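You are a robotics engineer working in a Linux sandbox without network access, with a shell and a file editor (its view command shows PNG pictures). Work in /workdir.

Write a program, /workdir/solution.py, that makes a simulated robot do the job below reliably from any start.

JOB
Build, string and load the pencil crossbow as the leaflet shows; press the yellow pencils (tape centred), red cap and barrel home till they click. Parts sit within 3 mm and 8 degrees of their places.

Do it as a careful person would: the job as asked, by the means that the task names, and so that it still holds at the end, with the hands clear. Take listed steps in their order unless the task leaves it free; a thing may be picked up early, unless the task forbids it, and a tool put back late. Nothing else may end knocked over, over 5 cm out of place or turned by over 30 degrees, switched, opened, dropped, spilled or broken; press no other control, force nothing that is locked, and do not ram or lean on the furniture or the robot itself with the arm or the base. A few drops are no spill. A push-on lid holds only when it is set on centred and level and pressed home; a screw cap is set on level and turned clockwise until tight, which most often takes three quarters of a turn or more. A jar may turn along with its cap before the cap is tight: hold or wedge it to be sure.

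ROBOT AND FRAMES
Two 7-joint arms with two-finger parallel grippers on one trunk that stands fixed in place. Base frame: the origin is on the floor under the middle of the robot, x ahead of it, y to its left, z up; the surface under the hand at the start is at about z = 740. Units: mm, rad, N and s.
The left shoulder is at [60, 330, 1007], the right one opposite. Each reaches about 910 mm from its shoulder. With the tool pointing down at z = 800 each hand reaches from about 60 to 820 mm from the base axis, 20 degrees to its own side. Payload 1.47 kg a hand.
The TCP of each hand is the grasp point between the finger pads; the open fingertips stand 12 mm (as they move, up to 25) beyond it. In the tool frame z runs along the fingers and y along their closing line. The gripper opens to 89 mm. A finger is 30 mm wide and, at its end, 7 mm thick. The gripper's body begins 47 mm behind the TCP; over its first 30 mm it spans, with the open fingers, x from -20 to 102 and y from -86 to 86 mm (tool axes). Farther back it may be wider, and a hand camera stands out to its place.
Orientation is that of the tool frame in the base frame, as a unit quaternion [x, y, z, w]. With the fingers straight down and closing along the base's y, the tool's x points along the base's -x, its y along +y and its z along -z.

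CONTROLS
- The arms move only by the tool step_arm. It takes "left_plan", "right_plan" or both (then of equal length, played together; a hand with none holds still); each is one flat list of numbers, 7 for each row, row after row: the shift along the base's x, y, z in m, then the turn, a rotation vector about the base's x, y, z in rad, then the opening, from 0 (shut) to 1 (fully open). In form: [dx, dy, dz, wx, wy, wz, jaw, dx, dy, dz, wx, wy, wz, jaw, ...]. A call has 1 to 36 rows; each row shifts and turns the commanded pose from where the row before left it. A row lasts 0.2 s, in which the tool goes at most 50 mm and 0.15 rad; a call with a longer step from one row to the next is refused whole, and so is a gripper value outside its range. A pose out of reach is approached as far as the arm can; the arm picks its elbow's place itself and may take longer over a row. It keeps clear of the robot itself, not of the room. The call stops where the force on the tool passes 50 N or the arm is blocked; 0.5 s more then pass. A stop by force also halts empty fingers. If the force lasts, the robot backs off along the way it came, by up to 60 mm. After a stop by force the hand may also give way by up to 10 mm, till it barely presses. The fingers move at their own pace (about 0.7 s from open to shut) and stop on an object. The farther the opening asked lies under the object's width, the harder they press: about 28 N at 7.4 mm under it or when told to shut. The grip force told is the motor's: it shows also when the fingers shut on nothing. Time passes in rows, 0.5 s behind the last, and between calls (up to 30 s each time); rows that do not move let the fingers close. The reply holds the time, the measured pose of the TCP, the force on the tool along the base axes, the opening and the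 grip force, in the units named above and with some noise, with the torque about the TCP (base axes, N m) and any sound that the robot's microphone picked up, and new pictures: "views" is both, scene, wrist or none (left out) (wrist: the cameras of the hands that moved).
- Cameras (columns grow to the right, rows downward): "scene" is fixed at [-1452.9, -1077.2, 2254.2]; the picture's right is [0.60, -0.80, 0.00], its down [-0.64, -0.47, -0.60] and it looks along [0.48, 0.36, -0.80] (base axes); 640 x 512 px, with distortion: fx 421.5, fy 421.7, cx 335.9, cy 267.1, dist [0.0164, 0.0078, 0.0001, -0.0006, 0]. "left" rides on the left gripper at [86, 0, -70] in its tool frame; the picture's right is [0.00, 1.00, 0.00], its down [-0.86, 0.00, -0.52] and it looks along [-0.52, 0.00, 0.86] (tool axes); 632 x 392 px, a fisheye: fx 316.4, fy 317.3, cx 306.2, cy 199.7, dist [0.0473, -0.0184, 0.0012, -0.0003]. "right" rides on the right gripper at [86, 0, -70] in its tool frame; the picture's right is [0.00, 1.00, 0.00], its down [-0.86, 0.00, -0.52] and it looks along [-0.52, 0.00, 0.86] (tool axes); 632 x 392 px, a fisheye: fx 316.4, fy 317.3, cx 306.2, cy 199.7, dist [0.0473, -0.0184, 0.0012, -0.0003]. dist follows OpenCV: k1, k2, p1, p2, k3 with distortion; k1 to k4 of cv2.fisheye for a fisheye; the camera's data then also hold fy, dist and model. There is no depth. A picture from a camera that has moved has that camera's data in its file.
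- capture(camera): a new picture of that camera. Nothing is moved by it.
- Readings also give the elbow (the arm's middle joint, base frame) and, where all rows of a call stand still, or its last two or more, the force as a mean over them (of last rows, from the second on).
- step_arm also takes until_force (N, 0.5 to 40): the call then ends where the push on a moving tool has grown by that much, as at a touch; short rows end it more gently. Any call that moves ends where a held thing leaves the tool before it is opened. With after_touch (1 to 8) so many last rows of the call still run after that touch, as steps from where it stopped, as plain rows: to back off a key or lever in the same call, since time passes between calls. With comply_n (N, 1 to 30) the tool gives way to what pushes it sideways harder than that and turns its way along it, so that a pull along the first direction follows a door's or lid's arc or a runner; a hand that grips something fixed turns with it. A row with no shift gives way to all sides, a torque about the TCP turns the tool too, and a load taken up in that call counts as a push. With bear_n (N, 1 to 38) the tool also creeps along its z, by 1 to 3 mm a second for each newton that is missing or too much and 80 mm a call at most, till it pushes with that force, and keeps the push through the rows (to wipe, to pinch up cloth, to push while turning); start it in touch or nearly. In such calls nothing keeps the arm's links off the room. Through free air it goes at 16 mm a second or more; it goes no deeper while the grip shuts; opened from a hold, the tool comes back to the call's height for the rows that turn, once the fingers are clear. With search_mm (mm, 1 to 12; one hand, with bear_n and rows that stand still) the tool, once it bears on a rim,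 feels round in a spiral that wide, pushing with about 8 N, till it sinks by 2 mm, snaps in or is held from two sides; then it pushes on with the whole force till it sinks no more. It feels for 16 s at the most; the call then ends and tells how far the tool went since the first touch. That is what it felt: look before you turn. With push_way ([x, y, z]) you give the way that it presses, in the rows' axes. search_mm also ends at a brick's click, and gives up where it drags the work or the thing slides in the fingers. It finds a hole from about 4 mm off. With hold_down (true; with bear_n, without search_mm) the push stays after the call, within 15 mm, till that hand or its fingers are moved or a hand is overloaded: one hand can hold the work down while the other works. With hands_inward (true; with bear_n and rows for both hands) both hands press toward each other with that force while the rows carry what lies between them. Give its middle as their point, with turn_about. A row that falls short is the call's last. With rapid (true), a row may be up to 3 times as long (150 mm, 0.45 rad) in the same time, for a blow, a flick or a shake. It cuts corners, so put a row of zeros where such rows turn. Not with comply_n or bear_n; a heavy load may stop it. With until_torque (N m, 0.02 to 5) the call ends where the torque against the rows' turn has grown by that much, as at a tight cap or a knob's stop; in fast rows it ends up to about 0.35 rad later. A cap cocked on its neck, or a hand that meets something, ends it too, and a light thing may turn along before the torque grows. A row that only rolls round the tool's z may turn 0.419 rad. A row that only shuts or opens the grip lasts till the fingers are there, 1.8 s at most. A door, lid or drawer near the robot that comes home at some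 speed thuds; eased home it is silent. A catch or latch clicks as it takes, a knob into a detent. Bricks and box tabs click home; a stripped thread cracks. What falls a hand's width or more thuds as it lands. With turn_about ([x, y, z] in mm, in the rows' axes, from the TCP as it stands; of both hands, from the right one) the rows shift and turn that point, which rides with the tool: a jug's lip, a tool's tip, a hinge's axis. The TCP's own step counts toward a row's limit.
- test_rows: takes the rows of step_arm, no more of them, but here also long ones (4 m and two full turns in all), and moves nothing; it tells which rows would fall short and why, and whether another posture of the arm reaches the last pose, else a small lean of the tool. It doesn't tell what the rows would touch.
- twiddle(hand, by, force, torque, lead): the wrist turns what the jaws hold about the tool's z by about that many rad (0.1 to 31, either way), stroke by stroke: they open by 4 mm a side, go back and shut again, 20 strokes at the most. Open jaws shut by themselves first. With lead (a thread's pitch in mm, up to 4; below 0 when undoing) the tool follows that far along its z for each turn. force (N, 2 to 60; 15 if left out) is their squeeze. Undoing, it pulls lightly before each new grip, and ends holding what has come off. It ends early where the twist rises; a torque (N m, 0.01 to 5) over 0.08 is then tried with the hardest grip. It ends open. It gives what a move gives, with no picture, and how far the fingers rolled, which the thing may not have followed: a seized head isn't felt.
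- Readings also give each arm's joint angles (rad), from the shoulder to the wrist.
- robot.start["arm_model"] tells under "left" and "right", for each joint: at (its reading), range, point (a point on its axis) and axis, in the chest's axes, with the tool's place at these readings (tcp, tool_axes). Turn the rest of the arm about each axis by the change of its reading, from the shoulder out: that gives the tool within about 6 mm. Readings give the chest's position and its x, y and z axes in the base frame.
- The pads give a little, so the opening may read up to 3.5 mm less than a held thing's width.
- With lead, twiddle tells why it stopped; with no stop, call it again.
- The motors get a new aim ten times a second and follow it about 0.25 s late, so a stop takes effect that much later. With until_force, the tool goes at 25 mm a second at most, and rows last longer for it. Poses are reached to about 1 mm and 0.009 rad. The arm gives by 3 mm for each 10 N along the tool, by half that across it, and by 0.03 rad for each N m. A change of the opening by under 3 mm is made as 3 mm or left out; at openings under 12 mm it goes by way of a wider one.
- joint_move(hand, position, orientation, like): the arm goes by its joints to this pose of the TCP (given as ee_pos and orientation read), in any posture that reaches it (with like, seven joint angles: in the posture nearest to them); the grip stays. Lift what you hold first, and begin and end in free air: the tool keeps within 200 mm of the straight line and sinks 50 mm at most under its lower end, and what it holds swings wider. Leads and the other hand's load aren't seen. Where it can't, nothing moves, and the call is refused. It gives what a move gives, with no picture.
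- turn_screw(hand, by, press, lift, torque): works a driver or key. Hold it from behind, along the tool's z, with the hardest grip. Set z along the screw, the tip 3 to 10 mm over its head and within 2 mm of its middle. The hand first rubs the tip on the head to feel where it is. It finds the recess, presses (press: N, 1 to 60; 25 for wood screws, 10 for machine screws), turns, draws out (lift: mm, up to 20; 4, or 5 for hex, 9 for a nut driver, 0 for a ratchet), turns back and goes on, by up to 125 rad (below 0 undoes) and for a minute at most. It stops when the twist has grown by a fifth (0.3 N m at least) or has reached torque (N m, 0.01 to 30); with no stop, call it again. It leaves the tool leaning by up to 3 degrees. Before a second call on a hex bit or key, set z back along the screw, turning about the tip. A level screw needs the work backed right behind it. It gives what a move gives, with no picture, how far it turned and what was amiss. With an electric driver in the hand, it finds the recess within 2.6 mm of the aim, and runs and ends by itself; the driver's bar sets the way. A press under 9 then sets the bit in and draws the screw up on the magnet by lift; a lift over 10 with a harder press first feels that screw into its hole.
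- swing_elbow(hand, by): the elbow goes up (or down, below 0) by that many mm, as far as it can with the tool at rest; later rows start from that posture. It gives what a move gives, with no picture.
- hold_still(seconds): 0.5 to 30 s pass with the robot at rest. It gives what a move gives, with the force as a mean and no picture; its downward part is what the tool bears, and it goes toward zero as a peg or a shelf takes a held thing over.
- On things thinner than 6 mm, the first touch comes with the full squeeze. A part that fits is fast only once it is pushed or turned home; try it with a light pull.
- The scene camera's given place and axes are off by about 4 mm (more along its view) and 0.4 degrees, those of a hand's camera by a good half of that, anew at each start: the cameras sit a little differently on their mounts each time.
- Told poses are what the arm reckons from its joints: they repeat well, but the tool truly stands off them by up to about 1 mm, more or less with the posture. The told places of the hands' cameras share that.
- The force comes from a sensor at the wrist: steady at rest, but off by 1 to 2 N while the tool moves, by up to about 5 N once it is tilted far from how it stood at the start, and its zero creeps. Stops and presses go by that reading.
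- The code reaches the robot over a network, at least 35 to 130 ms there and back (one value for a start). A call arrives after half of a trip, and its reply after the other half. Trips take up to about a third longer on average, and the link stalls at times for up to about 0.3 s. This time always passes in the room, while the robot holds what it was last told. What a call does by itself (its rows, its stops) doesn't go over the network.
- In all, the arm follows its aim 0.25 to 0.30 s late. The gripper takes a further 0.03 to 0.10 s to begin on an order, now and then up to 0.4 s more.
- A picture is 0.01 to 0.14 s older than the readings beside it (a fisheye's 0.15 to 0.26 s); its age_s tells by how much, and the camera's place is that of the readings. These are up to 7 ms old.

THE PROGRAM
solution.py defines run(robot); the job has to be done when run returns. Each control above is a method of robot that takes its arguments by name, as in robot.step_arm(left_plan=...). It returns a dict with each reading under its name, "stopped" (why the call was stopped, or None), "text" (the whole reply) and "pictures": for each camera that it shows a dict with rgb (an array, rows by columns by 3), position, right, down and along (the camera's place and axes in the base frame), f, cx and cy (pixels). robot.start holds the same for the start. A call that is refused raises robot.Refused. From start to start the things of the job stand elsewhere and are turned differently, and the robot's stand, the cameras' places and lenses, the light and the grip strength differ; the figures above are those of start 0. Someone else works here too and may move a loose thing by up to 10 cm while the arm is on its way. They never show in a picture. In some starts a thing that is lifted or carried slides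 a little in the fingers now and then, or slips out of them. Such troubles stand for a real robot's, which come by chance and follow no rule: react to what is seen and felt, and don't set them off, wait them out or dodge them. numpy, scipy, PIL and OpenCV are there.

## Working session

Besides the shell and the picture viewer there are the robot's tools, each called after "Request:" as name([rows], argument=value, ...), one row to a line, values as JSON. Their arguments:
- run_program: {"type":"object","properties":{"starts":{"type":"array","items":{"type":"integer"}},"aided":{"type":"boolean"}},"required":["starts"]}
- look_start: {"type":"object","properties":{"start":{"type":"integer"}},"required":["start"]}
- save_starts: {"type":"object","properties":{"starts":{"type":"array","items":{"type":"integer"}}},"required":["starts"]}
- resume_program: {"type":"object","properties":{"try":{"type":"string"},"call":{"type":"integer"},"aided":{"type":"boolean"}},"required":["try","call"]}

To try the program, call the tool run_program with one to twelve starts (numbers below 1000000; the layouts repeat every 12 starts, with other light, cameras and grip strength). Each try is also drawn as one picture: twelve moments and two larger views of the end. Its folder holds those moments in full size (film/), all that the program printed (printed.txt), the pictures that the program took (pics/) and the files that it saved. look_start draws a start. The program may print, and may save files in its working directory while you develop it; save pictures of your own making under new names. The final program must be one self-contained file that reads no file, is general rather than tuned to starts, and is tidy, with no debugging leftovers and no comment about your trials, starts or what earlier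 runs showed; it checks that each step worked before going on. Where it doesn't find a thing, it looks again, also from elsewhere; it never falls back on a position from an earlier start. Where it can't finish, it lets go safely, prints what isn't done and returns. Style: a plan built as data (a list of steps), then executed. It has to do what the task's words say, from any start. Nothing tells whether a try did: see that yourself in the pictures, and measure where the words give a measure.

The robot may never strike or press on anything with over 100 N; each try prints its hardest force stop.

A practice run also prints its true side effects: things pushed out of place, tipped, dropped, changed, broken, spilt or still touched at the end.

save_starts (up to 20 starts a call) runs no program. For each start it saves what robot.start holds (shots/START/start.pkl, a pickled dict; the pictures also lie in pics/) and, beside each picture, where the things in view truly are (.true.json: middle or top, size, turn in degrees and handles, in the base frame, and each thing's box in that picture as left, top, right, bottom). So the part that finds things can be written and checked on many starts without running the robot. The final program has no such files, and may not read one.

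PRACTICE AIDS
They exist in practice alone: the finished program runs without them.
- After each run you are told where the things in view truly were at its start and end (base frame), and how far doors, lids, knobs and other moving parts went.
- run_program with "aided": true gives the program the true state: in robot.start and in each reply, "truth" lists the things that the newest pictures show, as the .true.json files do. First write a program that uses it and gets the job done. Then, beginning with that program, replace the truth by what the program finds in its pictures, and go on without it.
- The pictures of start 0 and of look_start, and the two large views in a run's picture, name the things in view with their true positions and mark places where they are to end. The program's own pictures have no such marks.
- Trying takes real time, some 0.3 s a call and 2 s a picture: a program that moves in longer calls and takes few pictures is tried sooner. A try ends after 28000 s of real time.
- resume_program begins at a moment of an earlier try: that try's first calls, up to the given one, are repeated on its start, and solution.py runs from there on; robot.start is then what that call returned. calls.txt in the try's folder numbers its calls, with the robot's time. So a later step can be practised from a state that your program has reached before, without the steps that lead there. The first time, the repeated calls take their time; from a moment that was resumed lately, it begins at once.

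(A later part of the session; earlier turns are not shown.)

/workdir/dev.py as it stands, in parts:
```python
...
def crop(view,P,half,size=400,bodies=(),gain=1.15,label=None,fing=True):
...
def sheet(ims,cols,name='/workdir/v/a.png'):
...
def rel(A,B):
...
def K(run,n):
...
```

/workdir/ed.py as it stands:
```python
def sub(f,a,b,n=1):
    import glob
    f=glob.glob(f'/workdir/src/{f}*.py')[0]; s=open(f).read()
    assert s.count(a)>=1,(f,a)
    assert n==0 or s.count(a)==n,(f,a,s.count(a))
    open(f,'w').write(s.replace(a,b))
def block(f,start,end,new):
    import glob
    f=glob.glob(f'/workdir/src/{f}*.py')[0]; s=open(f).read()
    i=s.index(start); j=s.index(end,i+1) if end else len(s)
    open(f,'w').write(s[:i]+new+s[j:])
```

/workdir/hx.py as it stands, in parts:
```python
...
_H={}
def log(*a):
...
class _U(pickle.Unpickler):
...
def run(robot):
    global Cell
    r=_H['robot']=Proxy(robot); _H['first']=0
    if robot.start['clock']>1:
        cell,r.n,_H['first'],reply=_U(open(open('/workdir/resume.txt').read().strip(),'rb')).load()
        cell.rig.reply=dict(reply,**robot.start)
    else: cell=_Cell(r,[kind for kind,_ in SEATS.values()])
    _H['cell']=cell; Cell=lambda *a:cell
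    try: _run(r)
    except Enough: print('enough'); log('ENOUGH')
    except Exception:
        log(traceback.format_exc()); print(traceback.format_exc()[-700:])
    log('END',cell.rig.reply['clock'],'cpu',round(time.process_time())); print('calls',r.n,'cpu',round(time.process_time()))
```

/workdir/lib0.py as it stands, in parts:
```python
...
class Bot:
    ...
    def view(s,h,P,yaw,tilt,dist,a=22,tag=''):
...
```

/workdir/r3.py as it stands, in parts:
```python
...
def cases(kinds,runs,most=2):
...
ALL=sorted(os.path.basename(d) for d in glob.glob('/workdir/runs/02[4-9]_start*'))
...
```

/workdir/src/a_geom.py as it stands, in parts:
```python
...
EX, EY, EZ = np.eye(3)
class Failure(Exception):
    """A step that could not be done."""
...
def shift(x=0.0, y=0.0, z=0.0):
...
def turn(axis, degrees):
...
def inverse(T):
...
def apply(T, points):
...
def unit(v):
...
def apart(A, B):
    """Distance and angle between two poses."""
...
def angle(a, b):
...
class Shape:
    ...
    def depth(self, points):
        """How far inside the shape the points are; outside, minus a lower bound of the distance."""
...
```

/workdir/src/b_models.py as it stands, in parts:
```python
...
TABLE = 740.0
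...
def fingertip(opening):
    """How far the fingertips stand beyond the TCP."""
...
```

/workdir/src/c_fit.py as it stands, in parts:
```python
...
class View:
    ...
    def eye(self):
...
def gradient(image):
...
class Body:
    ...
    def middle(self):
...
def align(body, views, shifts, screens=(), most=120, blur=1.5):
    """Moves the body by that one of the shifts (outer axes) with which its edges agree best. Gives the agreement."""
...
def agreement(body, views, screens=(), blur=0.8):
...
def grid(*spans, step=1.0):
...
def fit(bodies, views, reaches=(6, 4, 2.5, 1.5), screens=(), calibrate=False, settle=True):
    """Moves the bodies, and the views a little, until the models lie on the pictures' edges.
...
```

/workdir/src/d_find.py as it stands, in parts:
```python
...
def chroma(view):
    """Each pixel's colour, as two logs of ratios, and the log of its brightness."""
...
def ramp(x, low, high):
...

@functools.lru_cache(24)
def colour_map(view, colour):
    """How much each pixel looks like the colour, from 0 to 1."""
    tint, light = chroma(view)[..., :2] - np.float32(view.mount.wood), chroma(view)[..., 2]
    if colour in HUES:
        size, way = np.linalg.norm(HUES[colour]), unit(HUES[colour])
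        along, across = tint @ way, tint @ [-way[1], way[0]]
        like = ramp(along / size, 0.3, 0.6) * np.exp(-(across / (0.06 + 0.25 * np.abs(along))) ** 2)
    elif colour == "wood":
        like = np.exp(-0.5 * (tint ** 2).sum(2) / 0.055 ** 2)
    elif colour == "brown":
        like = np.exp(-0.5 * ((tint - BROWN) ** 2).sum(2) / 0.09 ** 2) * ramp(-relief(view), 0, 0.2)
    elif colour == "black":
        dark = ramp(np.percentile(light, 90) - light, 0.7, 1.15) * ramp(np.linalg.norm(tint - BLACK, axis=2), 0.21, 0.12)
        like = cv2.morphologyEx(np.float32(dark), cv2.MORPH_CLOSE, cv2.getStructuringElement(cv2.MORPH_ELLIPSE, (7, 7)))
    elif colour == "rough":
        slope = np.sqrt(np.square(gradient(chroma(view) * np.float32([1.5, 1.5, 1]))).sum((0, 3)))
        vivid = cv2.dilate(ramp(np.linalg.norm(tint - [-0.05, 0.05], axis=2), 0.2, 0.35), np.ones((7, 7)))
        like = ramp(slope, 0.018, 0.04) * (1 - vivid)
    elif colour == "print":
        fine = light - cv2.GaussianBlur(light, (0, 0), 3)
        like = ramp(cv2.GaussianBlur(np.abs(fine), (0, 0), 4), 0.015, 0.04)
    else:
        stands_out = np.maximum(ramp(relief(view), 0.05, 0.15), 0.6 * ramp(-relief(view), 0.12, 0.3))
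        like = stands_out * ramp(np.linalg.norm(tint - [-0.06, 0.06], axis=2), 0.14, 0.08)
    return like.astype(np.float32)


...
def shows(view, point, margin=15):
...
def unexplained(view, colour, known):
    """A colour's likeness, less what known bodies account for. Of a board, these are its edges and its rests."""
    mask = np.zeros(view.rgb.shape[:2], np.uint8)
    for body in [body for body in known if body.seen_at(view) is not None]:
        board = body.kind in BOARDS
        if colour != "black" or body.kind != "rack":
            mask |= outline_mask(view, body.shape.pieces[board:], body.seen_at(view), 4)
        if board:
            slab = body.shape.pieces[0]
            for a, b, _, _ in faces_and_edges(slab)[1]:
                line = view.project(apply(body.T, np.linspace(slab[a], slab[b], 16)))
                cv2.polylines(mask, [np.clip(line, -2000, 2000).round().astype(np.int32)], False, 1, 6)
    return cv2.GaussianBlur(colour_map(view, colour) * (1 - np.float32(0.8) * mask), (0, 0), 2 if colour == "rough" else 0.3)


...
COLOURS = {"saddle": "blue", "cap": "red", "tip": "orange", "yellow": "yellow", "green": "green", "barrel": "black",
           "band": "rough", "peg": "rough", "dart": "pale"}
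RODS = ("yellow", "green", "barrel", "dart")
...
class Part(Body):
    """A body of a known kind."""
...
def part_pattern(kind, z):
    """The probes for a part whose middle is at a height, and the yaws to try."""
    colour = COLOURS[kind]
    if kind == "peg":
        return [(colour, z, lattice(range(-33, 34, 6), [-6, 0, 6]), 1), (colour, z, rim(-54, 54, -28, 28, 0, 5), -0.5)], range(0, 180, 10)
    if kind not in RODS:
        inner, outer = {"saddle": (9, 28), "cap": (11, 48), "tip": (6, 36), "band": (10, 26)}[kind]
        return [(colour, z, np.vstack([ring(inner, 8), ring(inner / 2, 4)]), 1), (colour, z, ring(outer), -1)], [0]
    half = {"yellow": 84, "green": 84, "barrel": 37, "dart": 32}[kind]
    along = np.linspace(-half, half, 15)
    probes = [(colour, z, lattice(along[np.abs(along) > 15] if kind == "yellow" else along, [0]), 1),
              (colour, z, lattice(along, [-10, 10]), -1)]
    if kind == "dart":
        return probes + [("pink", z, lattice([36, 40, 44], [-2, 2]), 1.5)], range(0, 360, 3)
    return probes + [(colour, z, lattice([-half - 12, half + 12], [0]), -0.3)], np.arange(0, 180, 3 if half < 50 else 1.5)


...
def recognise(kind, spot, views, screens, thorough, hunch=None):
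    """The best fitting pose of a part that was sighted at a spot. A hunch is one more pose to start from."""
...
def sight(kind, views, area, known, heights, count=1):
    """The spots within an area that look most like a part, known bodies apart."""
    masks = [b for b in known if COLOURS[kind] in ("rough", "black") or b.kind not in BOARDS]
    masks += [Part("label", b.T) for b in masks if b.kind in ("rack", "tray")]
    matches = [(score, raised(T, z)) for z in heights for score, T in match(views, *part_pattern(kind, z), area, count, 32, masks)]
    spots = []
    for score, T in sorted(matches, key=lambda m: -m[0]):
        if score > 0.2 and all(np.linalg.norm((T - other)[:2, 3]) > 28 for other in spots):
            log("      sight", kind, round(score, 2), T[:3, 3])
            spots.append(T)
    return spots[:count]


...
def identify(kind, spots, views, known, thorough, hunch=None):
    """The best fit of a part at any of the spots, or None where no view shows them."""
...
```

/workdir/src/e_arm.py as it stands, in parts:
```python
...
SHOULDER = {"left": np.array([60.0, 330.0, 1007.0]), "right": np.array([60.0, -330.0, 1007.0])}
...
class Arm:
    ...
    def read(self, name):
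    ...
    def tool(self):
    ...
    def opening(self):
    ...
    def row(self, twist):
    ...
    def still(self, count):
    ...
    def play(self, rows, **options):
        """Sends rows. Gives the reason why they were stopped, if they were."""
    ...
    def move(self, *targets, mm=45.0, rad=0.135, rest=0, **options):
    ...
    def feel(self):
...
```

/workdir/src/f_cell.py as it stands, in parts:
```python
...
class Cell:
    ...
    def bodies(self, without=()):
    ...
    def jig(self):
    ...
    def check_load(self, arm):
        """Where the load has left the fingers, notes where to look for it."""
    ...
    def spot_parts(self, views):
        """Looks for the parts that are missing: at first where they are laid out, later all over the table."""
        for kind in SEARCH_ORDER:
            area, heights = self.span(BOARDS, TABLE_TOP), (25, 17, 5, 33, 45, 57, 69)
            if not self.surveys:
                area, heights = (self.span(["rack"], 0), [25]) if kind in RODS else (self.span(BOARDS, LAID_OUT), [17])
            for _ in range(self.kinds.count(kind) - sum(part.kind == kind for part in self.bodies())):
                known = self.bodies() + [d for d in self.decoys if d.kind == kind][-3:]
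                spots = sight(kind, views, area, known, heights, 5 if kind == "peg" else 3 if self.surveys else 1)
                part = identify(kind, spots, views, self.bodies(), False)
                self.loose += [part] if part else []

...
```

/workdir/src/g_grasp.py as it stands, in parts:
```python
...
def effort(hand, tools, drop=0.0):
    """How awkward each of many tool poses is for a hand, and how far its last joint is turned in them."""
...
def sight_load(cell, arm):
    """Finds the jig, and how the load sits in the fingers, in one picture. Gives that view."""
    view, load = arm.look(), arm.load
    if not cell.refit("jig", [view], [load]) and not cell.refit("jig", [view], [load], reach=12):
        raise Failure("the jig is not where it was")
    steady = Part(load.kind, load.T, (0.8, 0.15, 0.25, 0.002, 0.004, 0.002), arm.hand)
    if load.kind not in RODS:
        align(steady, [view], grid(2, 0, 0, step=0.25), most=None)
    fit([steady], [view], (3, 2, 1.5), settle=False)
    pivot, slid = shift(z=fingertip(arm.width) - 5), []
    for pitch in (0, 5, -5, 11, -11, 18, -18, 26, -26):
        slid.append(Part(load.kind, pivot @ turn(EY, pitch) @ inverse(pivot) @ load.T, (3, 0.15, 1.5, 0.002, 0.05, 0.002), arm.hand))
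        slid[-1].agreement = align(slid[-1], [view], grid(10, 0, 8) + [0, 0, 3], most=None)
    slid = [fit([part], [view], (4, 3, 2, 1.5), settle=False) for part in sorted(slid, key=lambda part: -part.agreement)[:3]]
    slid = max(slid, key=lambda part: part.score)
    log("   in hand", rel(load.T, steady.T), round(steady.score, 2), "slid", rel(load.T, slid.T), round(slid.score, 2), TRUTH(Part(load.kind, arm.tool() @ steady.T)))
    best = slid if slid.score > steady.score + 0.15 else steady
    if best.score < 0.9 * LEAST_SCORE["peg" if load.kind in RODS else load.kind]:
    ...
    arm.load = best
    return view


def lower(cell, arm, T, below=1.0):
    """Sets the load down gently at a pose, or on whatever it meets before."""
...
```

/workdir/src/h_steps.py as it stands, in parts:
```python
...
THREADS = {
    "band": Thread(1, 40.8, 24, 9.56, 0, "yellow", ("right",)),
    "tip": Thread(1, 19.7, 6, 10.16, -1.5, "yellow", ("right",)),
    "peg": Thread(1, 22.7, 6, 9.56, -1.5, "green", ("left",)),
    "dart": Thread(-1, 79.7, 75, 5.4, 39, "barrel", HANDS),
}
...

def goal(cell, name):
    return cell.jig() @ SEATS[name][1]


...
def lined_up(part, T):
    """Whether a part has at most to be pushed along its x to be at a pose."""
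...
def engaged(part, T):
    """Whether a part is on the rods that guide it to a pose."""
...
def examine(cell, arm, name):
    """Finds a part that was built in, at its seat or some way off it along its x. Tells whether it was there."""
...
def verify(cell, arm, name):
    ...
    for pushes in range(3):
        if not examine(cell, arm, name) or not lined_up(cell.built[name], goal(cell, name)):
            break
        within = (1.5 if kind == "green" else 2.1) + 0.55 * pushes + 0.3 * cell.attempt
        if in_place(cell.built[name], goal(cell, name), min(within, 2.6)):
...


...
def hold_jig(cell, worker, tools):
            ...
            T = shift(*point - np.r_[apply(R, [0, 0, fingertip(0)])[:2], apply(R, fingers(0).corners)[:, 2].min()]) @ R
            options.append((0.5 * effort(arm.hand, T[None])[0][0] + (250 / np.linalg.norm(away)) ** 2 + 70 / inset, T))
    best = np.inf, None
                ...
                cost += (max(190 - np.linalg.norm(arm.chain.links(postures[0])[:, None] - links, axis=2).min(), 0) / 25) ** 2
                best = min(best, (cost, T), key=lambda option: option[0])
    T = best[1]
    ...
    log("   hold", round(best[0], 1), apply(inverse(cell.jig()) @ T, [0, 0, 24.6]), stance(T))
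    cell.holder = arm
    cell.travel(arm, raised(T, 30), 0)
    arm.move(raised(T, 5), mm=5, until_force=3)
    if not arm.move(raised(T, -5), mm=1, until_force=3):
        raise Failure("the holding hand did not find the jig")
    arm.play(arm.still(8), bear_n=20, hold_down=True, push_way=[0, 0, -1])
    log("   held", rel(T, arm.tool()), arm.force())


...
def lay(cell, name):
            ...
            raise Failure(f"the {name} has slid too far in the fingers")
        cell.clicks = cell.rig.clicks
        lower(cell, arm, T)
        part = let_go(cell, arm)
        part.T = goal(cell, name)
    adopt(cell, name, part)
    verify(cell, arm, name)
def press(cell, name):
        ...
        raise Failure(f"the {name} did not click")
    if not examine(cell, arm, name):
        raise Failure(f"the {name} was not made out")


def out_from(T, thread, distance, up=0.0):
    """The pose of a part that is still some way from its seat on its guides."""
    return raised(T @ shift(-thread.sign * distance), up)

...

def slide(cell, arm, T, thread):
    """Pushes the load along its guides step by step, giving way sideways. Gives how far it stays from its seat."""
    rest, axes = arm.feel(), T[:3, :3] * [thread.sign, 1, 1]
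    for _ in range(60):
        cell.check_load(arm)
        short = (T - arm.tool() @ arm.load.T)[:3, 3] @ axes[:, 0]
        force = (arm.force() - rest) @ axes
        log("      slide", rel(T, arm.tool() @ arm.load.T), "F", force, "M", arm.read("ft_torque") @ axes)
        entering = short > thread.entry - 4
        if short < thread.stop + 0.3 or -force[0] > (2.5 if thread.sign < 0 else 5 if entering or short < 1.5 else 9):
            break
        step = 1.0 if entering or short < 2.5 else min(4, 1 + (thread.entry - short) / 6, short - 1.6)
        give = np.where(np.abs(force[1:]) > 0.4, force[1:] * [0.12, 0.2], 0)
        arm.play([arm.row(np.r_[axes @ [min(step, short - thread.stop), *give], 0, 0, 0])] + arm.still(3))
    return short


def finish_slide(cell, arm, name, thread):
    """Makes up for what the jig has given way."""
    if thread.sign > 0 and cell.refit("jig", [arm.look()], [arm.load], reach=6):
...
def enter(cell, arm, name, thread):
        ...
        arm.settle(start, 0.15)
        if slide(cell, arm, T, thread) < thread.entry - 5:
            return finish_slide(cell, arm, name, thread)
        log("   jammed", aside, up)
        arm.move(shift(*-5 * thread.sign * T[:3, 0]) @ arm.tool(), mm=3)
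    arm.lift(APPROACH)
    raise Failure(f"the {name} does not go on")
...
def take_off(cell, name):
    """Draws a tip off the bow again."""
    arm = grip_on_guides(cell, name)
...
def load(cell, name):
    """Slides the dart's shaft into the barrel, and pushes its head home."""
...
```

```bash
cd /workdir; export OMP_NUM_THREADS=1; cat r1.py; cat > r4.py <<'E'
from r3 import *
import dev
kinds=sys.argv[1].split(','); first=int(sys.argv[2])
for run,n,kind,c,vs,ts in cases(kinds,[r for r in ALL if len(sys.argv)<4 or r.split('start')[1] in sys.argv[3:]],1):
    c.surveys=0 if first else 1; c.kinds=[b.kind for b in c.bodies() if b.kind!=kind]+[kind]*len(ts); t0=time.process_time()
    c.spot_parts(vs); got=[b for b in c.loose if b.kind==kind]
    e=[min([np.linalg.norm(b.middle()-p) for b in got]+[999]) for p in ts]
    print(run[-3:],kind,np.round(e),[(round(b.agreement,2),round(b.merit,2)) for b in got],round(time.process_time()-t0,1),'BAD'*int(max(e)>20),flush=True)
E
cp -r src bak/src_h
python - <<'E'
from ed import *
block('d','    elif colour == "rough":','    elif colour == "print":','''    elif colour == "rough":
        vivid = cv2.dilate(ramp(np.linalg.norm(tint - [-0.05, 0.05], axis=2), 0.2, 0.35), np.ones((7, 7)))
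        bright = ramp(cv2.GaussianBlur(light, (0, 0), 3) - np.percentile(light, 90), -0.8, -0.55)
        like = cornered(view, bright * (1 - vivid))
''')
sub('d','''@functools.lru_cache(24)
def colour_map''','''def cornered(view, weight):
    """How much the edges around each pixel run in different directions, counting them by a weight."""
    gx, gy = gradient(chroma(view) * np.float32([1.5, 1.5, 1]))
    xx, yy, xy = (gx * gx).sum(2), (gy * gy).sum(2), (gx * gy).sum(2)
    power = xx + yy + 1e-9
    edges = np.dstack([power, xx - yy, 2 * xy]) * (weight * ramp(np.sqrt(power), 0.018, 0.04) / power)[..., None]
    edges = cv2.GaussianBlur(edges, (0, 0), 4.2 * view.focal[0] / (view.eye()[2] - TABLE))
    return np.clip(3 * (edges[..., 0] - np.hypot(edges[..., 1], edges[..., 2])), 0, 1)


@functools.lru_cache(24)
def colour_map''')
sub('d','''        if board:
            slab''','''        if board and colour != "rough":
            slab''')
sub('d','''    return cv2.GaussianBlur(colour_map(view, colour) * (1 - np.float32(0.8) * mask), (0, 0), 2 if colour == "rough" else 0.3)''','''    return colour_map(view, colour) * (1 - np.float32(0.8) * mask)''')
sub('d','''-28, 28, 0, 5), -0.5)]''','''-28, 28, 0, 5), -1)]''')
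sub('d','''    spots = []
    for score, T in sorted(matches, key=lambda m: -m[0]):
        if score > 0.2 and all(''','''    jig, spots = next(body for body in known if body.kind == "jig"), []
    for score, T in sorted(matches, key=lambda m: -m[0]):
        borne = T[2, 3] < TABLE + 42 or jig.shape.depth(apply(inverse(jig.T), [*T[:2, 3], TABLE + 13])) > -30
        if score > 0.2 and borne and all(''')
sub('f','''5 if kind == "peg" else 3 if self.surveys else 1)''','''8 if COLOURS[kind] == "rough" else 3 if self.surveys else 1)''')
E
(python r4.py band 1; python r4.py band 0) > v/b0.txt 2>&1 & (python r4.py peg 1; python r4.py peg 0) > v/p0.txt 2>&1; wait; paste v/b0.txt v/p0.txt | sed 's/np.float64//g'
```

```text
from rg import *
kinds=sys.argv[1].split(','); runs=[r for r in RUNS if len(sys.argv)<3 or any(a in r for a in sys.argv[2:])]
for run in runs:
    for ns in groups(run,'study'):
        vs=views(run,ns); c=fake(vs)
        g=aimed(vs,c.loose+list(c.built.values()))
        if g.kind not in kinds: continue
        for k,b in list(c.built.items()):
            if b is g: c.loose.append(c.built.pop(k))
        t0=time.time()
        for kind in BOARDS:
            if gap(g,c.furniture[kind],40)<40: c.refit(kind,vs)
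        p=c.make_out(g,vs,18); wide=p is None
        p=p or c.make_out(g,vs,140)
        near=min([np.linalg.norm(np.array(t['centre'])-g.middle()) for t in TR(vs[-1],g.kind)]+[999])
        e=p and err(p,vs[-1])
        bad=(p is None and near<100) or (p is not None and (e is None or np.linalg.norm(e[0])>1.6))
        print(run[-3:],ns[-1],g.kind,f'guess {near:.0f} off','WIDE'*wide,'None' if p is None else f'score {p.score:.2f} merit {p.merit:.2f} yaw {heading(p.T[:3,0]):.1f} slope {np.degrees(np.arcsin(p.T[2,0])):.1f} '+('no truth' if e is None else f"err {e[0]} tyaw {e[1]['yaw']} ttilt {e[1]['tilt']}"),f'{time.time()-t0:.1f}s','<<<<' if bad else '',flush=True)
108 band [2. 3.] [((0.29), (1.56)), ((0.26), (1.51))] 7.6 	108 peg [2.] [((0.23), (1.42))] 9.0 
109 band [4. 1.] [((0.29), (1.47)), ((0.26), (1.46))] 9.3 	109 peg [2.] [((0.19), (1.3))] 11.4 
110 band [  3. 202.] [((0.38), (1.68)), ((0.32), (1.08))] 8.3 BAD	110 peg [2.] [((0.23), (1.38))] 11.2 
111 band [227.   2.] [((0.31), (0.87)), ((0.29), (1.5))] 8.7 BAD	111 peg [0.] [((0.25), (1.43))] 11.7 
112 band [  4. 219.] [((0.34), (1.7)), ((0.27), (-0.26))] 8.1 BAD	112 peg [3.] [((0.22), (1.3))] 10.8 
113 band [1. 2.] [((0.27), (1.46)), ((0.26), (1.42))] 8.8 	113 peg [2.] [((0.2), (1.29))] 11.5 
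115 band [6. 3.] [((0.34), (1.63)), ((0.28), (1.5))] 7.6 	115 peg [3.] [((0.26), (1.37))] 12.4 
116 band [  4. 159.] [((0.31), (1.59)), ((0.31), (1.05))] 8.3 BAD	116 peg [3.] [((0.24), (1.46))] 9.9 
117 band [4. 3.] [((0.28), (1.45)), ((0.27), (1.45))] 9.2 	117 peg [2.] [((0.28), (1.53))] 11.0 
118 band [2. 3.] [((0.25), (1.53)), ((0.25), (1.45))] 8.7 	118 peg [2.] [((0.24), (1.42))] 12.9 
120 band [258. 197.] [((0.32), (-0.3)), ((0.3), (1.47))] 7.4 BAD	120 peg [1.] [((0.22), (1.37))] 10.0 
121 band [3. 1.] [((0.27), (1.45)), ((0.27), (1.53))] 9.2 	121 peg [280.] [((0.22), (-0.85))] 12.1 BAD
122 band [  2. 173.] [((0.36), (1.69)), ((0.26), (1.36))] 8.6 BAD	122 peg [2.] [((0.24), (1.4))] 11.2 
123 band [4. 3.] [((0.31), (1.58)), ((0.3), (1.55))] 9.3 	123 peg [1.] [((0.24), (1.43))] 12.7 
124 band [  4. 406.] [((0.35), (1.74)), ((0.33), (0.89))] 8.6 BAD	124 peg [3.] [((0.21), (1.35))] 13.1 
125 band [ 2. 59.] [((0.27), (1.45)), ((0.28), (1.1))] 8.9 BAD	125 peg [3.] [((0.19), (1.23))] 13.1 
126 band [  2. 267.] [((0.31), (1.01)), ((0.29), (1.54))] 8.9 BAD	126 peg [1.] [((0.2), (1.26))] 11.6 
127 band [  7. 181.] [((0.35), (1.72)), ((0.28), (-0.73))] 9.1 BAD	127 peg [2.] [((0.25), (1.41))] 10.6 
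128 band [  3. 160.] [((0.32), (1.05)), ((0.29), (1.55))] 8.9 BAD	128 peg [2.] [((0.25), (1.41))] 9.8 
129 band [  3. 187.] [((0.38), (1.26)), ((0.31), (1.43))] 9.3 BAD	129 peg [1.] [((0.27), (1.49))] 12.1 
130 band [217.   3.] [((0.28), (0.87)), ((0.27), (1.5))] 9.4 BAD	130 peg [3.] [((0.25), (1.43))] 13.4 
131 band [  3. 170.] [((0.37), (1.75)), ((0.25), (-0.22))] 8.6 BAD	131 peg [2.] [((0.23), (1.46))] 10.0 
108 band [  2. 234.] [((0.3), (1.51)), ((0.28), (1.56))] 8.3 BAD	108 peg [3.] [((0.18), (1.31))] 7.8 
109 band [4. 1.] [((0.29), (1.47)), ((0.26), (1.46))] 10.5 	109 peg [232.] [((0.22), (0.47))] 13.3 BAD
110 band [  3. 202.] [((0.38), (1.68)), ((0.28), (0.95))] 11.0 BAD	110 peg [445.] [((0.25), (-0.74))] 13.3 BAD
111 band [372. 220.] [((0.44), (0.05)), ((0.31), (0.86))] 11.8 BAD	111 peg [0.] [((0.25), (1.43))] 13.9 
112 band [  4. 406.] [((0.34), (1.71)), ((0.31), (1.03))] 10.8 BAD	112 peg [3.] [((0.22), (1.3))] 12.9 
113 band [1. 2.] [((0.27), (1.46)), ((0.26), (1.42))] 11.4 	113 peg [2.] [((0.2), (1.29))] 13.4 
115 band [6. 3.] [((0.34), (1.63)), ((0.28), (1.49))] 10.2 	115 peg [3.] [((0.26), (1.37))] 12.8 
116 band [  4. 159.] [((0.31), (1.59)), ((0.32), (1.01))] 9.4 BAD	116 peg [3.] [((0.24), (1.45))] 8.2 
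117 band [  3. 186.] [((0.34), (1.33)), ((0.27), (1.45))] 11.2 BAD	117 peg [2.] [((0.28), (1.53))] 13.6 
118 band [2. 3.] [((0.25), (1.53)), ((0.25), (1.45))] 10.8 	118 peg [2.] [((0.24), (1.42))] 12.2 
120 band [  3. 223.] [((0.33), (1.34)), ((0.29), (1.58))] 8.9 BAD	120 peg [1.] [((0.22), (1.37))] 9.6 
121 band [3. 1.] [((0.27), (1.45)), ((0.27), (1.53))] 10.8 	121 peg [236.] [((0.24), (-0.29))] 12.9 BAD
122 band [  2. 202.] [((0.36), (1.69)), ((0.3), (1.01))] 10.0 BAD	122 peg [2.] [((0.24), (1.4))] 13.0 
123 band [4. 3.] [((0.31), (1.58)), ((0.3), (1.56))] 10.9 	123 peg [1.] [((0.24), (1.43))] 13.4 
124 band [  4. 216.] [((0.35), (1.74)), ((0.31), (-0.22))] 10.7 BAD	124 peg [14.] [((0.18), (0.66))] 11.2 
125 band [2. 2.] [((0.27), (1.45)), ((0.25), (1.39))] 12.3 	125 peg [3.] [((0.19), (1.23))] 13.3 
126 band [  2. 267.] [((0.29), (1.54)), ((0.28), (0.89))] 10.8 BAD	126 peg [330.] [((0.34), (-0.7))] 12.7 BAD
127 band [4. 3.] [((0.32), (1.44)), ((0.27), (1.45))] 9.9 	127 peg [2.] [((0.25), (1.41))] 11.1 
128 band [  3. 160.] [((0.32), (1.02)), ((0.29), (1.55))] 7.7 BAD	128 peg [2.] [((0.25), (1.42))] 9.3 
129 band [  4. 187.] [((0.38), (1.27)), ((0.3), (1.4))] 11.8 BAD	129 peg [1.] [((0.27), (1.49))] 11.5 
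130 band [4. 3.] [((0.32), (1.58)), ((0.27), (1.5))] 10.0 	130 peg [3.] [((0.25), (1.43))] 11.4 
131 band [  3. 275.] [((0.37), (1.75)), ((0.28), (0.46))] 8.7 BAD	131 peg [2.] [((0.23), (1.46))] 10.9 
```

```bash
cd /workdir; export OMP_NUM_THREADS=1; python - <<'E'
from ed import *
block('d','def identify','def find_furniture','''def identify(kind, spots, views, known, thorough, hunch=None):
    """The best fit of a part at any of the spots, the likelier ones coming first. None where no view shows them."""
    fits = []
    for rank, spot in enumerate(spots):
        near = sorted((v for v in views if shows(v, spot[:3, 3])), key=lambda v: np.linalg.norm(v.eye() - spot[:3, 3]))[:3]
        if near:
            part = recognise(kind, spot, near, known, thorough, hunch)
            if thorough and kind not in RODS and apart(part.spot(), spot)[0] > 5:
                part = max(part, recognise(kind, part.spot(), near, known, thorough), key=lambda part: part.merit)
            log("      fit", kind, part.middle(), "tilt", round(angle(part.T[:3, 2], EZ)), np.array([part.score, part.agreement, part.merit]), part.plausible)
            fits.append((part.merit + 0.3 * part.plausible - 0.04 * rank, part))
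    return max(fits, key=lambda entry: entry[0])[1] if fits else None


''')
E
(python r4.py band 1; python r4.py band 0) > v/b0.txt 2>&1 & (python r4.py peg 0; python r4.py saddle,cap,tip,dart,barrel,yellow 0 120 121 122 123 124 125 126 127 128 129 130 131) > v/p0.txt 2>&1; wait; cat v/b0.txt v/p0.txt | sed 's/np.float64//g' | grep -E "BAD|Error"; wc -l v/b0.txt v/p0.txt
```

```text
124 peg [252.] [((0.11), (0.99))] 11.2 BAD
   44 v/b0.txt
   94 v/p0.txt
  138 total
```

```bash
cd /workdir; export OMP_NUM_THREADS=1; (python r1.py band 025_ 024_start11[0256]) > v/b0.txt 2>&1 & (python r4.py peg,saddle,cap,tip,dart,barrel,yellow,green 1 120 121 122 123 124 125 126 127 128 129 130 131; python r1.py peg ) > v/p0.txt 2>&1; wait; cat v/b0.txt v/p0.txt | sed 's/np.float64//g' | grep -E "BAD|Error|<<<|WIDE"; wc -l v/b0.txt v/p0.txt
```

```text
121 425 band guess 60 off WIDE None 10.4s <<<<
121 439 band guess 60 off WIDE score 0.70 merit 1.59 yaw -128.0 slope 0.0 err [-0.06 -0.16  1.39] tyaw 142.0 ttilt 0 12.4s 
121 448 band guess 1 off  score 0.69 merit 1.55 yaw 52.6 slope -10.2 err [-0.86 -0.82  1.35] tyaw 142.0 ttilt 0 3.9s <<<<
124 503 band guess 78 off WIDE score 0.81 merit 1.76 yaw 23.2 slope -0.0 err [-0.26 -0.32 -1.26] tyaw -67.0 ttilt 0 4.3s 
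125 496 band guess 1 off  score 0.59 merit 1.46 yaw -100.8 slope 0.0 err [-1.75  0.04 -0.19] tyaw -11.0 ttilt 0 1.8s <<<<
126 400 band guess 1 off  score 0.64 merit 1.55 yaw -168.3 slope 0.0 err [-1.06  0.57  1.39] tyaw 101.0 ttilt 0 1.6s <<<<
126 486 band guess 73 off WIDE score 0.65 merit 1.56 yaw 6.6 slope 0.0 err [0.18 0.39 0.83] tyaw -83.0 ttilt 0 5.5s 
127 402 band guess 227 off WIDE None 12.0s 
127 411 band guess 249 off WIDE None 9.9s 
127 539 band guess 636 off WIDE score 0.67 merit 1.49 yaw -96.4 slope 7.8 err [198.46 426.04 -36.38] tyaw -86.0 ttilt 0 6.4s <<<<
127 550 band guess 472 off WIDE None 12.1s 
127 591 band guess 580 off WIDE None 5.3s 
127 603 band guess 523 off WIDE score 0.64 merit 1.45 yaw 83.7 slope 20.9 err [-76.49 468.24 -40.41] tyaw -86.0 ttilt 0 9.3s <<<<
127 647 band guess 634 off WIDE score 0.68 merit 1.49 yaw -96.2 slope 4.7 err [196.36 425.37 -40.5 ] tyaw -86.0 ttilt 0 6.6s <<<<
127 658 band guess 472 off WIDE None 11.3s 
127 702 band guess 633 off WIDE score 0.73 merit 1.49 yaw 83.7 slope -6.1 err [205.7  425.98 -29.25] tyaw -86.0 ttilt 0 7.0s <<<<
127 713 band guess 472 off WIDE None 10.0s 
127 754 band guess 579 off WIDE None 4.6s 
127 795 band guess 592 off WIDE None 4.6s 
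127 804 band guess 546 off WIDE score 0.99 merit 1.51 yaw -6.6 slope -0.0 err [-76.68 451.91 -53.48] tyaw -86.0 ttilt 0 7.9s <<<<
127 848 band guess 635 off WIDE score 0.71 merit 1.42 yaw 173.5 slope 29.9 err [207.44 421.9  -30.61] tyaw -86.0 ttilt 0 6.7s <<<<
127 859 band guess 470 off WIDE None 12.6s 
127 870 band guess 280 off WIDE None 11.2s 
127 914 band guess 640 off WIDE score 0.73 merit 1.57 yaw 83.9 slope -7.4 err [204.01 425.71 -31.  ] tyaw -86.0 ttilt 0 7.0s <<<<
127 925 band guess 470 off WIDE None 13.2s 
127 1002 band guess 637 off WIDE score 0.68 merit 1.44 yaw -6.3 slope -29.5 err [212.76 424.08 -34.69] tyaw -86.0 ttilt 0 6.6s <<<<
127 1011 band guess 474 off WIDE None 12.4s 
127 1052 band guess 582 off WIDE None 5.6s 
127 1093 band guess 590 off WIDE score 0.56 merit 1.32 yaw 173.4 slope -10.8 err [-91.62 455.82 -39.25] tyaw -86.0 ttilt 0 4.8s <<<<
127 1106 band guess 541 off WIDE None 12.0s 
127 1117 band guess 407 off WIDE None 8.8s 
127 1135 band guess 394 off WIDE None 6.1s 
130 461 band guess 83 off WIDE score 0.86 merit 1.81 yaw -0.8 slope 0.0 err [0.09 0.13 1.08] tyaw -90.0 ttilt 0 8.4s 
131 396 band guess 2 off  score 0.75 merit 1.67 yaw 13.1 slope -0.0 err [0.14 0.91 1.45] tyaw 103.0 ttilt 0 4.0s <<<<
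121 616 peg guess 249 off WIDE None 20.4s 
121 625 peg guess 373 off WIDE None 16.6s 
   67 v/b0.txt
  119 v/p0.txt
  186 total
```

```bash
cd /workdir; export OMP_NUM_THREADS=1; grep -h "in hand" runs/02[45]*/log.txt | sed -E 's/ +/ /g; s/\[ /[/g; s/ \]/]/g' | python -c "
import sys,re
for l in sys.stdin:
    v=[float(x) for x in re.findall(r'-?\d+\.?\d*',l)]
    if v[14]>v[7]+0.09: print(l[:170].rstrip())
"; cat > t.py <<'E'
from dev import *
ims=[]
for run,n in (('025_start122',509),('025_start120',416)):
    v=K(run,n); load=v.load
    pivot=shift(z=fingertip(21.8)-5); slid=[]
    steady=Part('band',load.T,(0.8, 0.15, 0.25, 0.002, 0.004, 0.002),v.hand); align(steady,[v],grid(2,0,0,step=.25),most=None); fit([steady],[v],(3,2,1.5),settle=False)
    for pitch in (0, 5, -5, 11, -11, 18, -18, 26, -26):
        p=Part(load.kind, pivot @ turn(EY, pitch) @ inverse(pivot) @ load.T, (3, 0.15, 1.5, 0.002, 0.05, 0.002), v.hand)
        a=align(p,[v],grid(10,0,8)+[0,0,3],most=None); fit([p],[v],(4,3,2,1.5),settle=False); slid.append(p); print(pitch,round(a,2),rel(load.T,p.T),round(p.score,2),round(p.support),round(agreement(p,[v]),3))
    print('steady',round(steady.score,2),round(steady.support),round(agreement(steady,[v]),3))
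    P=apply(v.tool(),[0,0,fingertip(v.opening)-5])
    ims+=[crop(v,P,22,500),crop(v,P,22,500,[steady]),crop(v,P,22,500,[max(slid,key=lambda p:p.score)])]
sheet(ims,3)
E
python t.py
```

```text
 802 in hand [0.21 -0.06 0.02 -0. 0. 0.] 0.48 slid [11.08 -0.04 5. -0. -1.02 -0.01] 0.58 ERR [0.4 3.91 -9.02] true yaw 86.0 tilt 12
 583 in hand [0.06 0.22 0.08 -0.05 0.11 0.01] 0.59 slid [0.21 0.21 0.75 -0.05 1.24 0.] 0.7 ERR [-0.47 -0. 0.01] true yaw -75.0 tilt 1
 736 in hand [0.13 0. -0.04 -0. -0. 0.01] 0.54 slid [2.15 0.01 -0.33 -0. 0.91 0.01] 0.71 ERR [-1.04 2.95 -0.08] true yaw -76.0 tilt 28
 314 in hand [-0.13 0.05 0. 0. 0.01 -0.01] 0.2 slid [3.93 -0.02 -2.21 -0.01 11.58 -0.11] 0.36 ERR [-0.14 6.6 -4.51] true yaw -89.0 tilt 28
1091 in hand [0.03 -0.07 -0.01 0. 0.01 0.03] 0.53 slid [-0.89 -0.08 -4.84 0. 5.27 0.05] 0.64 ERR [0.13 1.12 -0.24] true yaw -89.0 tilt 10
 110 in hand [0.89 -0.11 0.02 0.01 -0.06 -0.01] 0.62 slid [2.16 -0.11 -0.9 0.01 -1.74 -0.] 0.72 ERR [0.33 -0.82 0.2] true yaw -97.0 tilt 1
 331 in hand [0.16 0.02 -0.02 0. 0. 0.03] 0.24 slid [-2.86 -0.05 7.39 0. 11.09 0.] 0.33 ERR [-0.42 -0.74 0.53] true yaw -88.0 tilt 19
 470 in hand [0.31 -0. -0.11 -0. 0.01 -0.] 0.5 slid [-1.01 0.03 -2.09 0. -11.49 0.01] 0.71 ERR [0.77 -0.48 1.62] true yaw 89.0 tilt 10
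 509 in hand [0.38 -0. -0.05 0. 0.01 -0.] 0.57 slid [-0.96 0.01 -0.37 0. -27.97 -0.] 0.72 ERR [-0.5 1.21 -0.] true yaw -93.0 tilt 1
 108 in hand [-1.25 0.17 0.37 -0.01 -0.03 0.02] 0.42 slid [0.48 -0.02 -4.19 0.01 -0.46 0.01] 0.64 ERR [-0.4 0.84 3.71] true yaw 91.0 tilt 0
 351 in hand [-1.23 -0.02 -0.22 -0. 0.01 0.01] 0.47 slid [-0.89 -0.01 -1.08 0. 3.77 -0.02] 0.73 ERR [0. 0.07 2.86] true yaw -86.0 tilt 3
 512 in hand [0.86 -0.04 0. 0. 0.01 -0.] 0.42 slid [4.95 -0.02 -4.66 0.01 2.57 -0.01] 0.6 ERR [-0.8 0.45 0.43] true yaw -82.0 tilt 2
 983 in hand [1.22 0.12 -0.56 -0. -0.03 0.] 0.64 slid [0.09 0.09 -1.74 -0. -2.71 0.] 0.8 ERR [1.74 0.15 0.9] true yaw -88.0 tilt 3
 503 in hand [0.4 0.02 -0.03 0.01 -0.02 -0.01] 0.61 slid [3.5 -0.02 -3.27 0.01 1.41 -0.] 0.73 ERR [-0.73 -0.06 -1.16] true yaw -90.0 tilt 1
0 0.48 [ 2.32 -0.07 -2.18 -0.    0.69  0.  ] 0.62 149 0.306
5 0.47 [ 1.66 -0.04 -1.49  0.    1.31  0.  ] 0.62 148 0.3
-5 0.45 [ 4.4  -0.07 -4.63  0.    0.17  0.  ] 0.55 152 0.321
11 0.41 [ 2.86 -0.08 -3.15  0.    6.07  0.  ] 0.5 170 0.295
-11 0.39 [ 1.09 -0.01  1.2  -0.   -9.77  0.  ] 0.31 142 0.209
18 0.37 [ 1.82 -0.04 -2.6   0.   18.35 -0.  ] 0.55 190 0.213
-18 0.33 [ -0.28   0.     0.41  -0.   -16.49   0.  ] 0.44 139 0.196
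26 0.42 [ 3.18 -0.05 -3.03  0.01 27.66 -0.  ] 0.5 196 0.229
-26 0.47 [ -0.96   0.01  -0.37   0.   -27.97  -0.  ] 0.72 131 0.317
steady 0.57 146 0.29
0 0.46 [ 1.21 -0.02 -0.92  0.   -2.55 -0.  ] 0.59 146 0.306
5 0.42 [ 1.59 -0.03 -1.65  0.    1.8  -0.  ] 0.54 148 0.296
-5 0.46 [ 0.45  0.01  0.16  0.   -2.87 -0.  ] 0.6 144 0.297
11 0.38 [-0.04  0.01 -1.19  0.   10.13 -0.  ] 0.39 168 0.217
-11 0.41 [ 0.11  0.01  0.53 -0.   -9.06  0.  ] 0.47 140 0.235
18 0.33 [-0.14  0.07  1.5  -0.   18.66 -0.  ] 0.44 168 0.203
-18 0.46 [ -0.21   0.01   0.     0.   -17.95  -0.  ] 0.42 135 0.276
26 0.33 [ 0.66  0.03 -0.5   0.   24.72 -0.  ] 0.42 188 0.191
-26 0.49 [ -1.02   0.     0.08   0.   -23.78  -0.01] 0.61 130 0.272
steady 0.59 145 0.292
```

View /workdir/v/a.png

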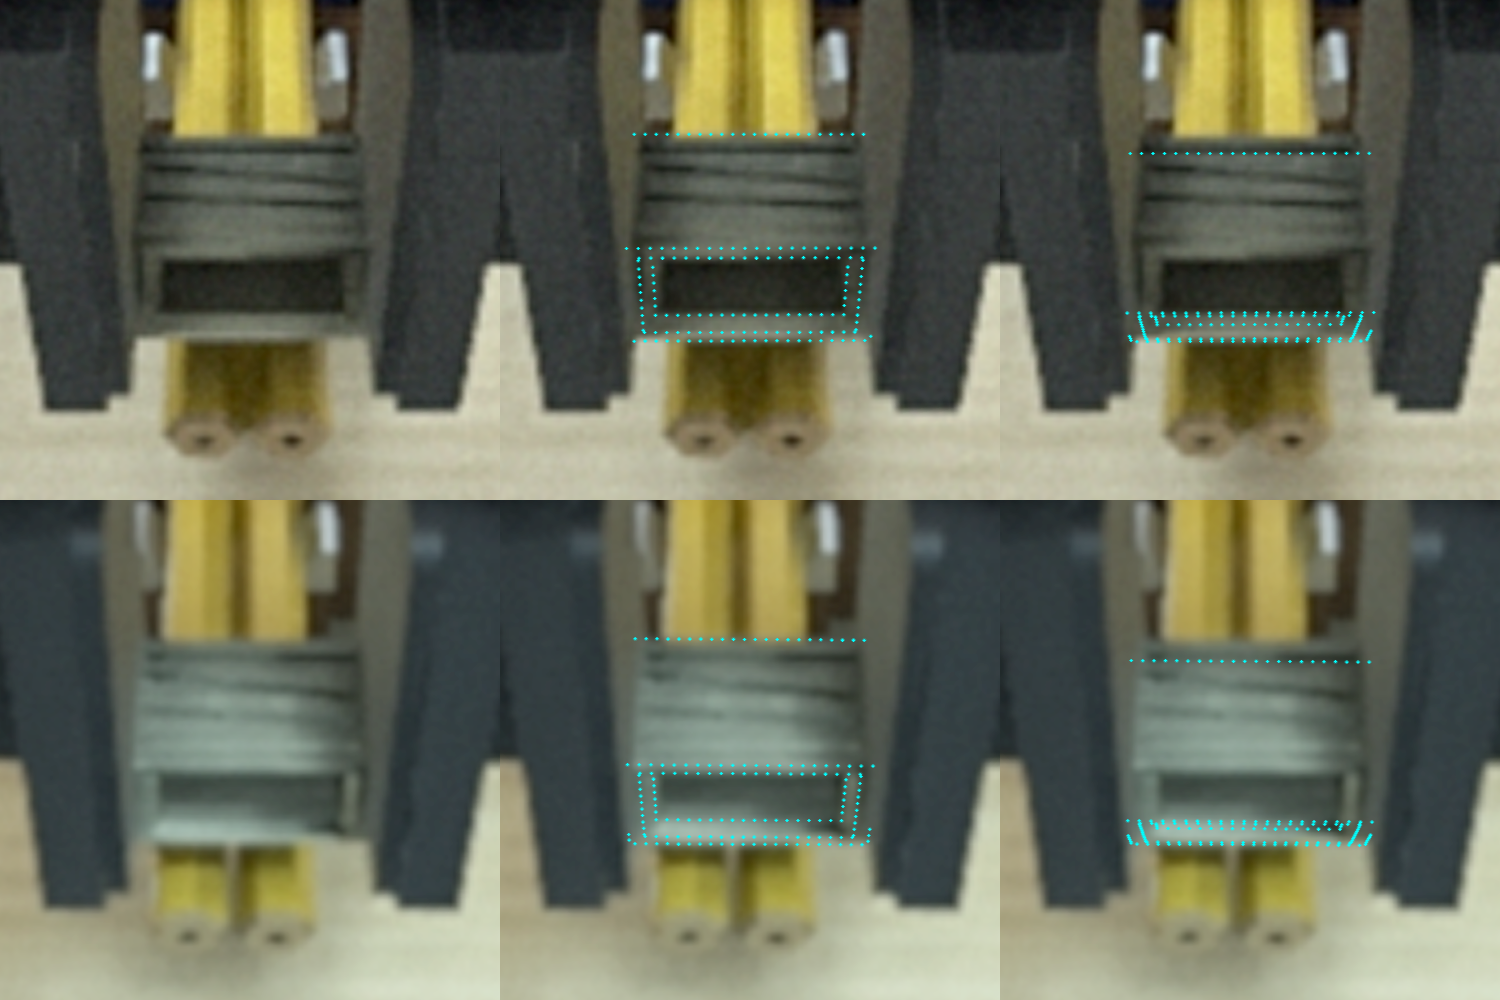

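```bash
cd /workdir; export OMP_NUM_THREADS=1; python - <<'E'
from ed import *
sub('g','''    slid = max(slid, key=lambda part: part.score)
''','''    for part in slid:
        distance, degrees = apart(pivot, part.T @ inverse(load.T) @ pivot)
        part.merit = part.score - 0.015 * distance - 0.005 * degrees
    slid = max(slid, key=lambda part: part.merit)
''')
sub('g','slid if slid.score > steady.score + 0.15 else','slid if slid.merit > steady.score + 0.09 else')
sub('h','''            options.append((0.5 * effort(arm.hand, T[None])[0][0] + (250 / np.linalg.norm(away)) ** 2 + 70 / inset, T))''',
'''            cost = 0.5 * effort(arm.hand, T[None])[0][0] + (250 / np.linalg.norm(away)) ** 2 + 70 / inset
            options.append((cost + 4 * sum(np.linalg.norm(T[:3, 3] - failed[:3, 3]) < 40 for failed in cell.spoilt), T))''')
sub('h','''                best = min(best, (cost, T), key''','''                cost += 3 * ramp(postures[0][3], 2.6, 3.0) + 1.5 * ramp(-postures[0][5], -0.5, -0.1)
                best = min(best, (cost, T), key''')
sub('h','''    cell.holder = arm
''','''    cell.holder = arm
    cell.spoilt.append(T)
''')
sub('h','''    arm.play(arm.still(8), bear_n=20, hold_down=True, push_way=[0, 0, -1])
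''','''    # Pushing straight down, the arm would also push the jig away from its shoulder.
    way = unit(0.22 * unit((SHOULDER[arm.hand] - T[:3, 3]) * [1, 1, 0]) - EZ)
    arm.play(arm.still(8), bear_n=min(20 + 7 * cell.attempt, 34), hold_down=True, push_way=way.tolist())
    cell.spoilt.pop()
''')
block('h','def slide(','def finish_slide','''def slide(cell, arm, T, thread):
    """Pushes the load along its guides step by step, giving way sideways. Gives how far it stays from its seat."""
    rest, axes = arm.feel(), T[:3, :3] * [thread.sign, 1, 1]
    for _ in range(60):
        cell.check_load(arm)
        short, aside, _ = (T - arm.tool() @ arm.load.T)[:3, 3] @ axes
        force = (arm.force() - rest) @ axes
        log("      slide", rel(T, arm.tool() @ arm.load.T), "F", force, "M", arm.read("ft_torque") @ axes)
        entering = short > thread.entry - 4
        most = 2.5 if thread.sign < 0 else 5 if short < 1.5 else (5 if entering else 9) + 4 * min(cell.attempt, 3)
        if short < thread.stop + 0.3 or -force[0] > most or abs(aside) > 3.5:
            break
        step = 1.0 if entering or short < 2.5 else min(4, 1 + (thread.entry - short) / 6, short - 1.6)
        give = np.where(np.abs(force[1:]) > 0.4, force[1:] * [0.12, 0.2], 0)
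        arm.play([arm.row(np.r_[axes @ [min(step, short - thread.stop), *give], 0, 0, 0])] + arm.still(3))
    return short


''')
sub('h','''        if slide(cell, arm, T, thread) < thread.entry - 5:
            return finish_slide(cell, arm, name, thread)
        log("   jammed", aside, up)
        arm.move(shift(*-5 * thread.sign * T[:3, 0]) @ arm.tool(), mm=3)
''','''        depth = thread.entry - slide(cell, arm, T, thread)
        if depth > 13:
            return finish_slide(cell, arm, name, thread)
        log("   jammed", aside, up)
        arm.move(shift(*-(5 + max(depth, 0)) * thread.sign * T[:3, 0]) @ arm.tool(), mm=3, rest=1)
        if depth > 4.5:
            break
''')
sub('h','''        if not examine(cell, arm, name) or not lined_up(cell.built[name], goal(cell, name)):
            break
''','''        if not examine(cell, arm, name):
            break
        if not lined_up(cell.built[name], goal(cell, name)):
            if kind in THREADS and cell.attempt and engaged(cell.built[name], goal(cell, name)):
                take_off(cell, name)
            break
''')
sub('h','''    """Draws a tip off the bow again."""''','''    """Draws a part off its guides again, and sets it down."""''')
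sub('h','''        cell.clicks = cell.rig.clicks
        lower(cell, arm, T)
''','''        cell.clicks = cell.rig.clicks
        lower(cell, arm, T)
        if name.startswith("second") and arm.opening() < ROLLED and cell.attempt < 3:
            raise Failure(f"the {name} has rolled in the fingers")
''')
sub('h','''def goal(cell''','''ROLLED = 7.6  # a six-sided pencil that measures less between the fingers would not come to lie flat beside the first


def goal(cell''')
sub('h','''}


ROLLED''','''}
ROLLED''')
E
grep -n "def take_off" -A10 src/h_steps.py; grep CHECKPOINT runs/025_start120/log.txt | tail -1; python mk.py 11 2000; echo /workdir/runs/025_start120/cp_09.pkl > resume.txt; cat mk.py
```

```text
425:def take_off(cell, name):
426-    """Draws a part off its guides again, and sets it down."""
427-    arm = grip_on_guides(cell, name)
428-    arm.move(holding(arm, stations(cell, name)[1]), mm=2, until_force=15)
429-    arm.lift(APPROACH, until_force=6)
430-    free_jig(cell)
431-    cell.combed = None
432-    empty_hands(cell)
433-
434-
435-def second_tip(cell, name):
 382 CHECKPOINT 9 cpu 55 rss 279 21:27
"""mk.py final | mk.py [STOP_AT [MAX_CALLS]] [extra.py ...] -> solution.py"""
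import sys,glob,re
parts=[open(f).read().strip('\n') for f in sorted(glob.glob('/workdir/src/*.py'))]
args=sys.argv[1:]
if args==['final']:
    text='\n\n\n'.join(parts)+'\n'
    text=re.sub(r'(?m)^\s*?log\(.*\n','',text) if False else ''.join(l for l in text.splitlines(True) if not l.lstrip().startswith('log('))
    text=text.replace(' as refusal:',':')
else:
    nums=[int(a) for a in args if a.isdigit()]+[None]*2
    text='\n\n\n'.join(parts+[f'STOP_AT={nums[0] or 99}; MAX_CALLS={nums[1] or 9000}',open('/workdir/hx.py').read()]+[open(a).read() for a in args if not a.isdigit()])+'\n'
compile(text,'s','exec')
open('/workdir/solution.py','w').write(text)
```

```bash
cd /workdir; python - <<'E'
s=open('hx.py').read()
s=s.replace("""cell,r.n,_H['first'],reply=_U(open(open('/workdir/resume.txt').read().strip(),'rb')).load()""","""_H['cell']=None; cell,r.n,_H['first'],reply=min((_U(open(f,'rb')).load() for f in open('/workdir/resume.txt').read().split()),key=lambda c:abs(c[3]['clock']-robot.start['clock']))""")
open('hx.py','w').write(s)
E
python mk.py 11 2000
```

```text
(no output)
```

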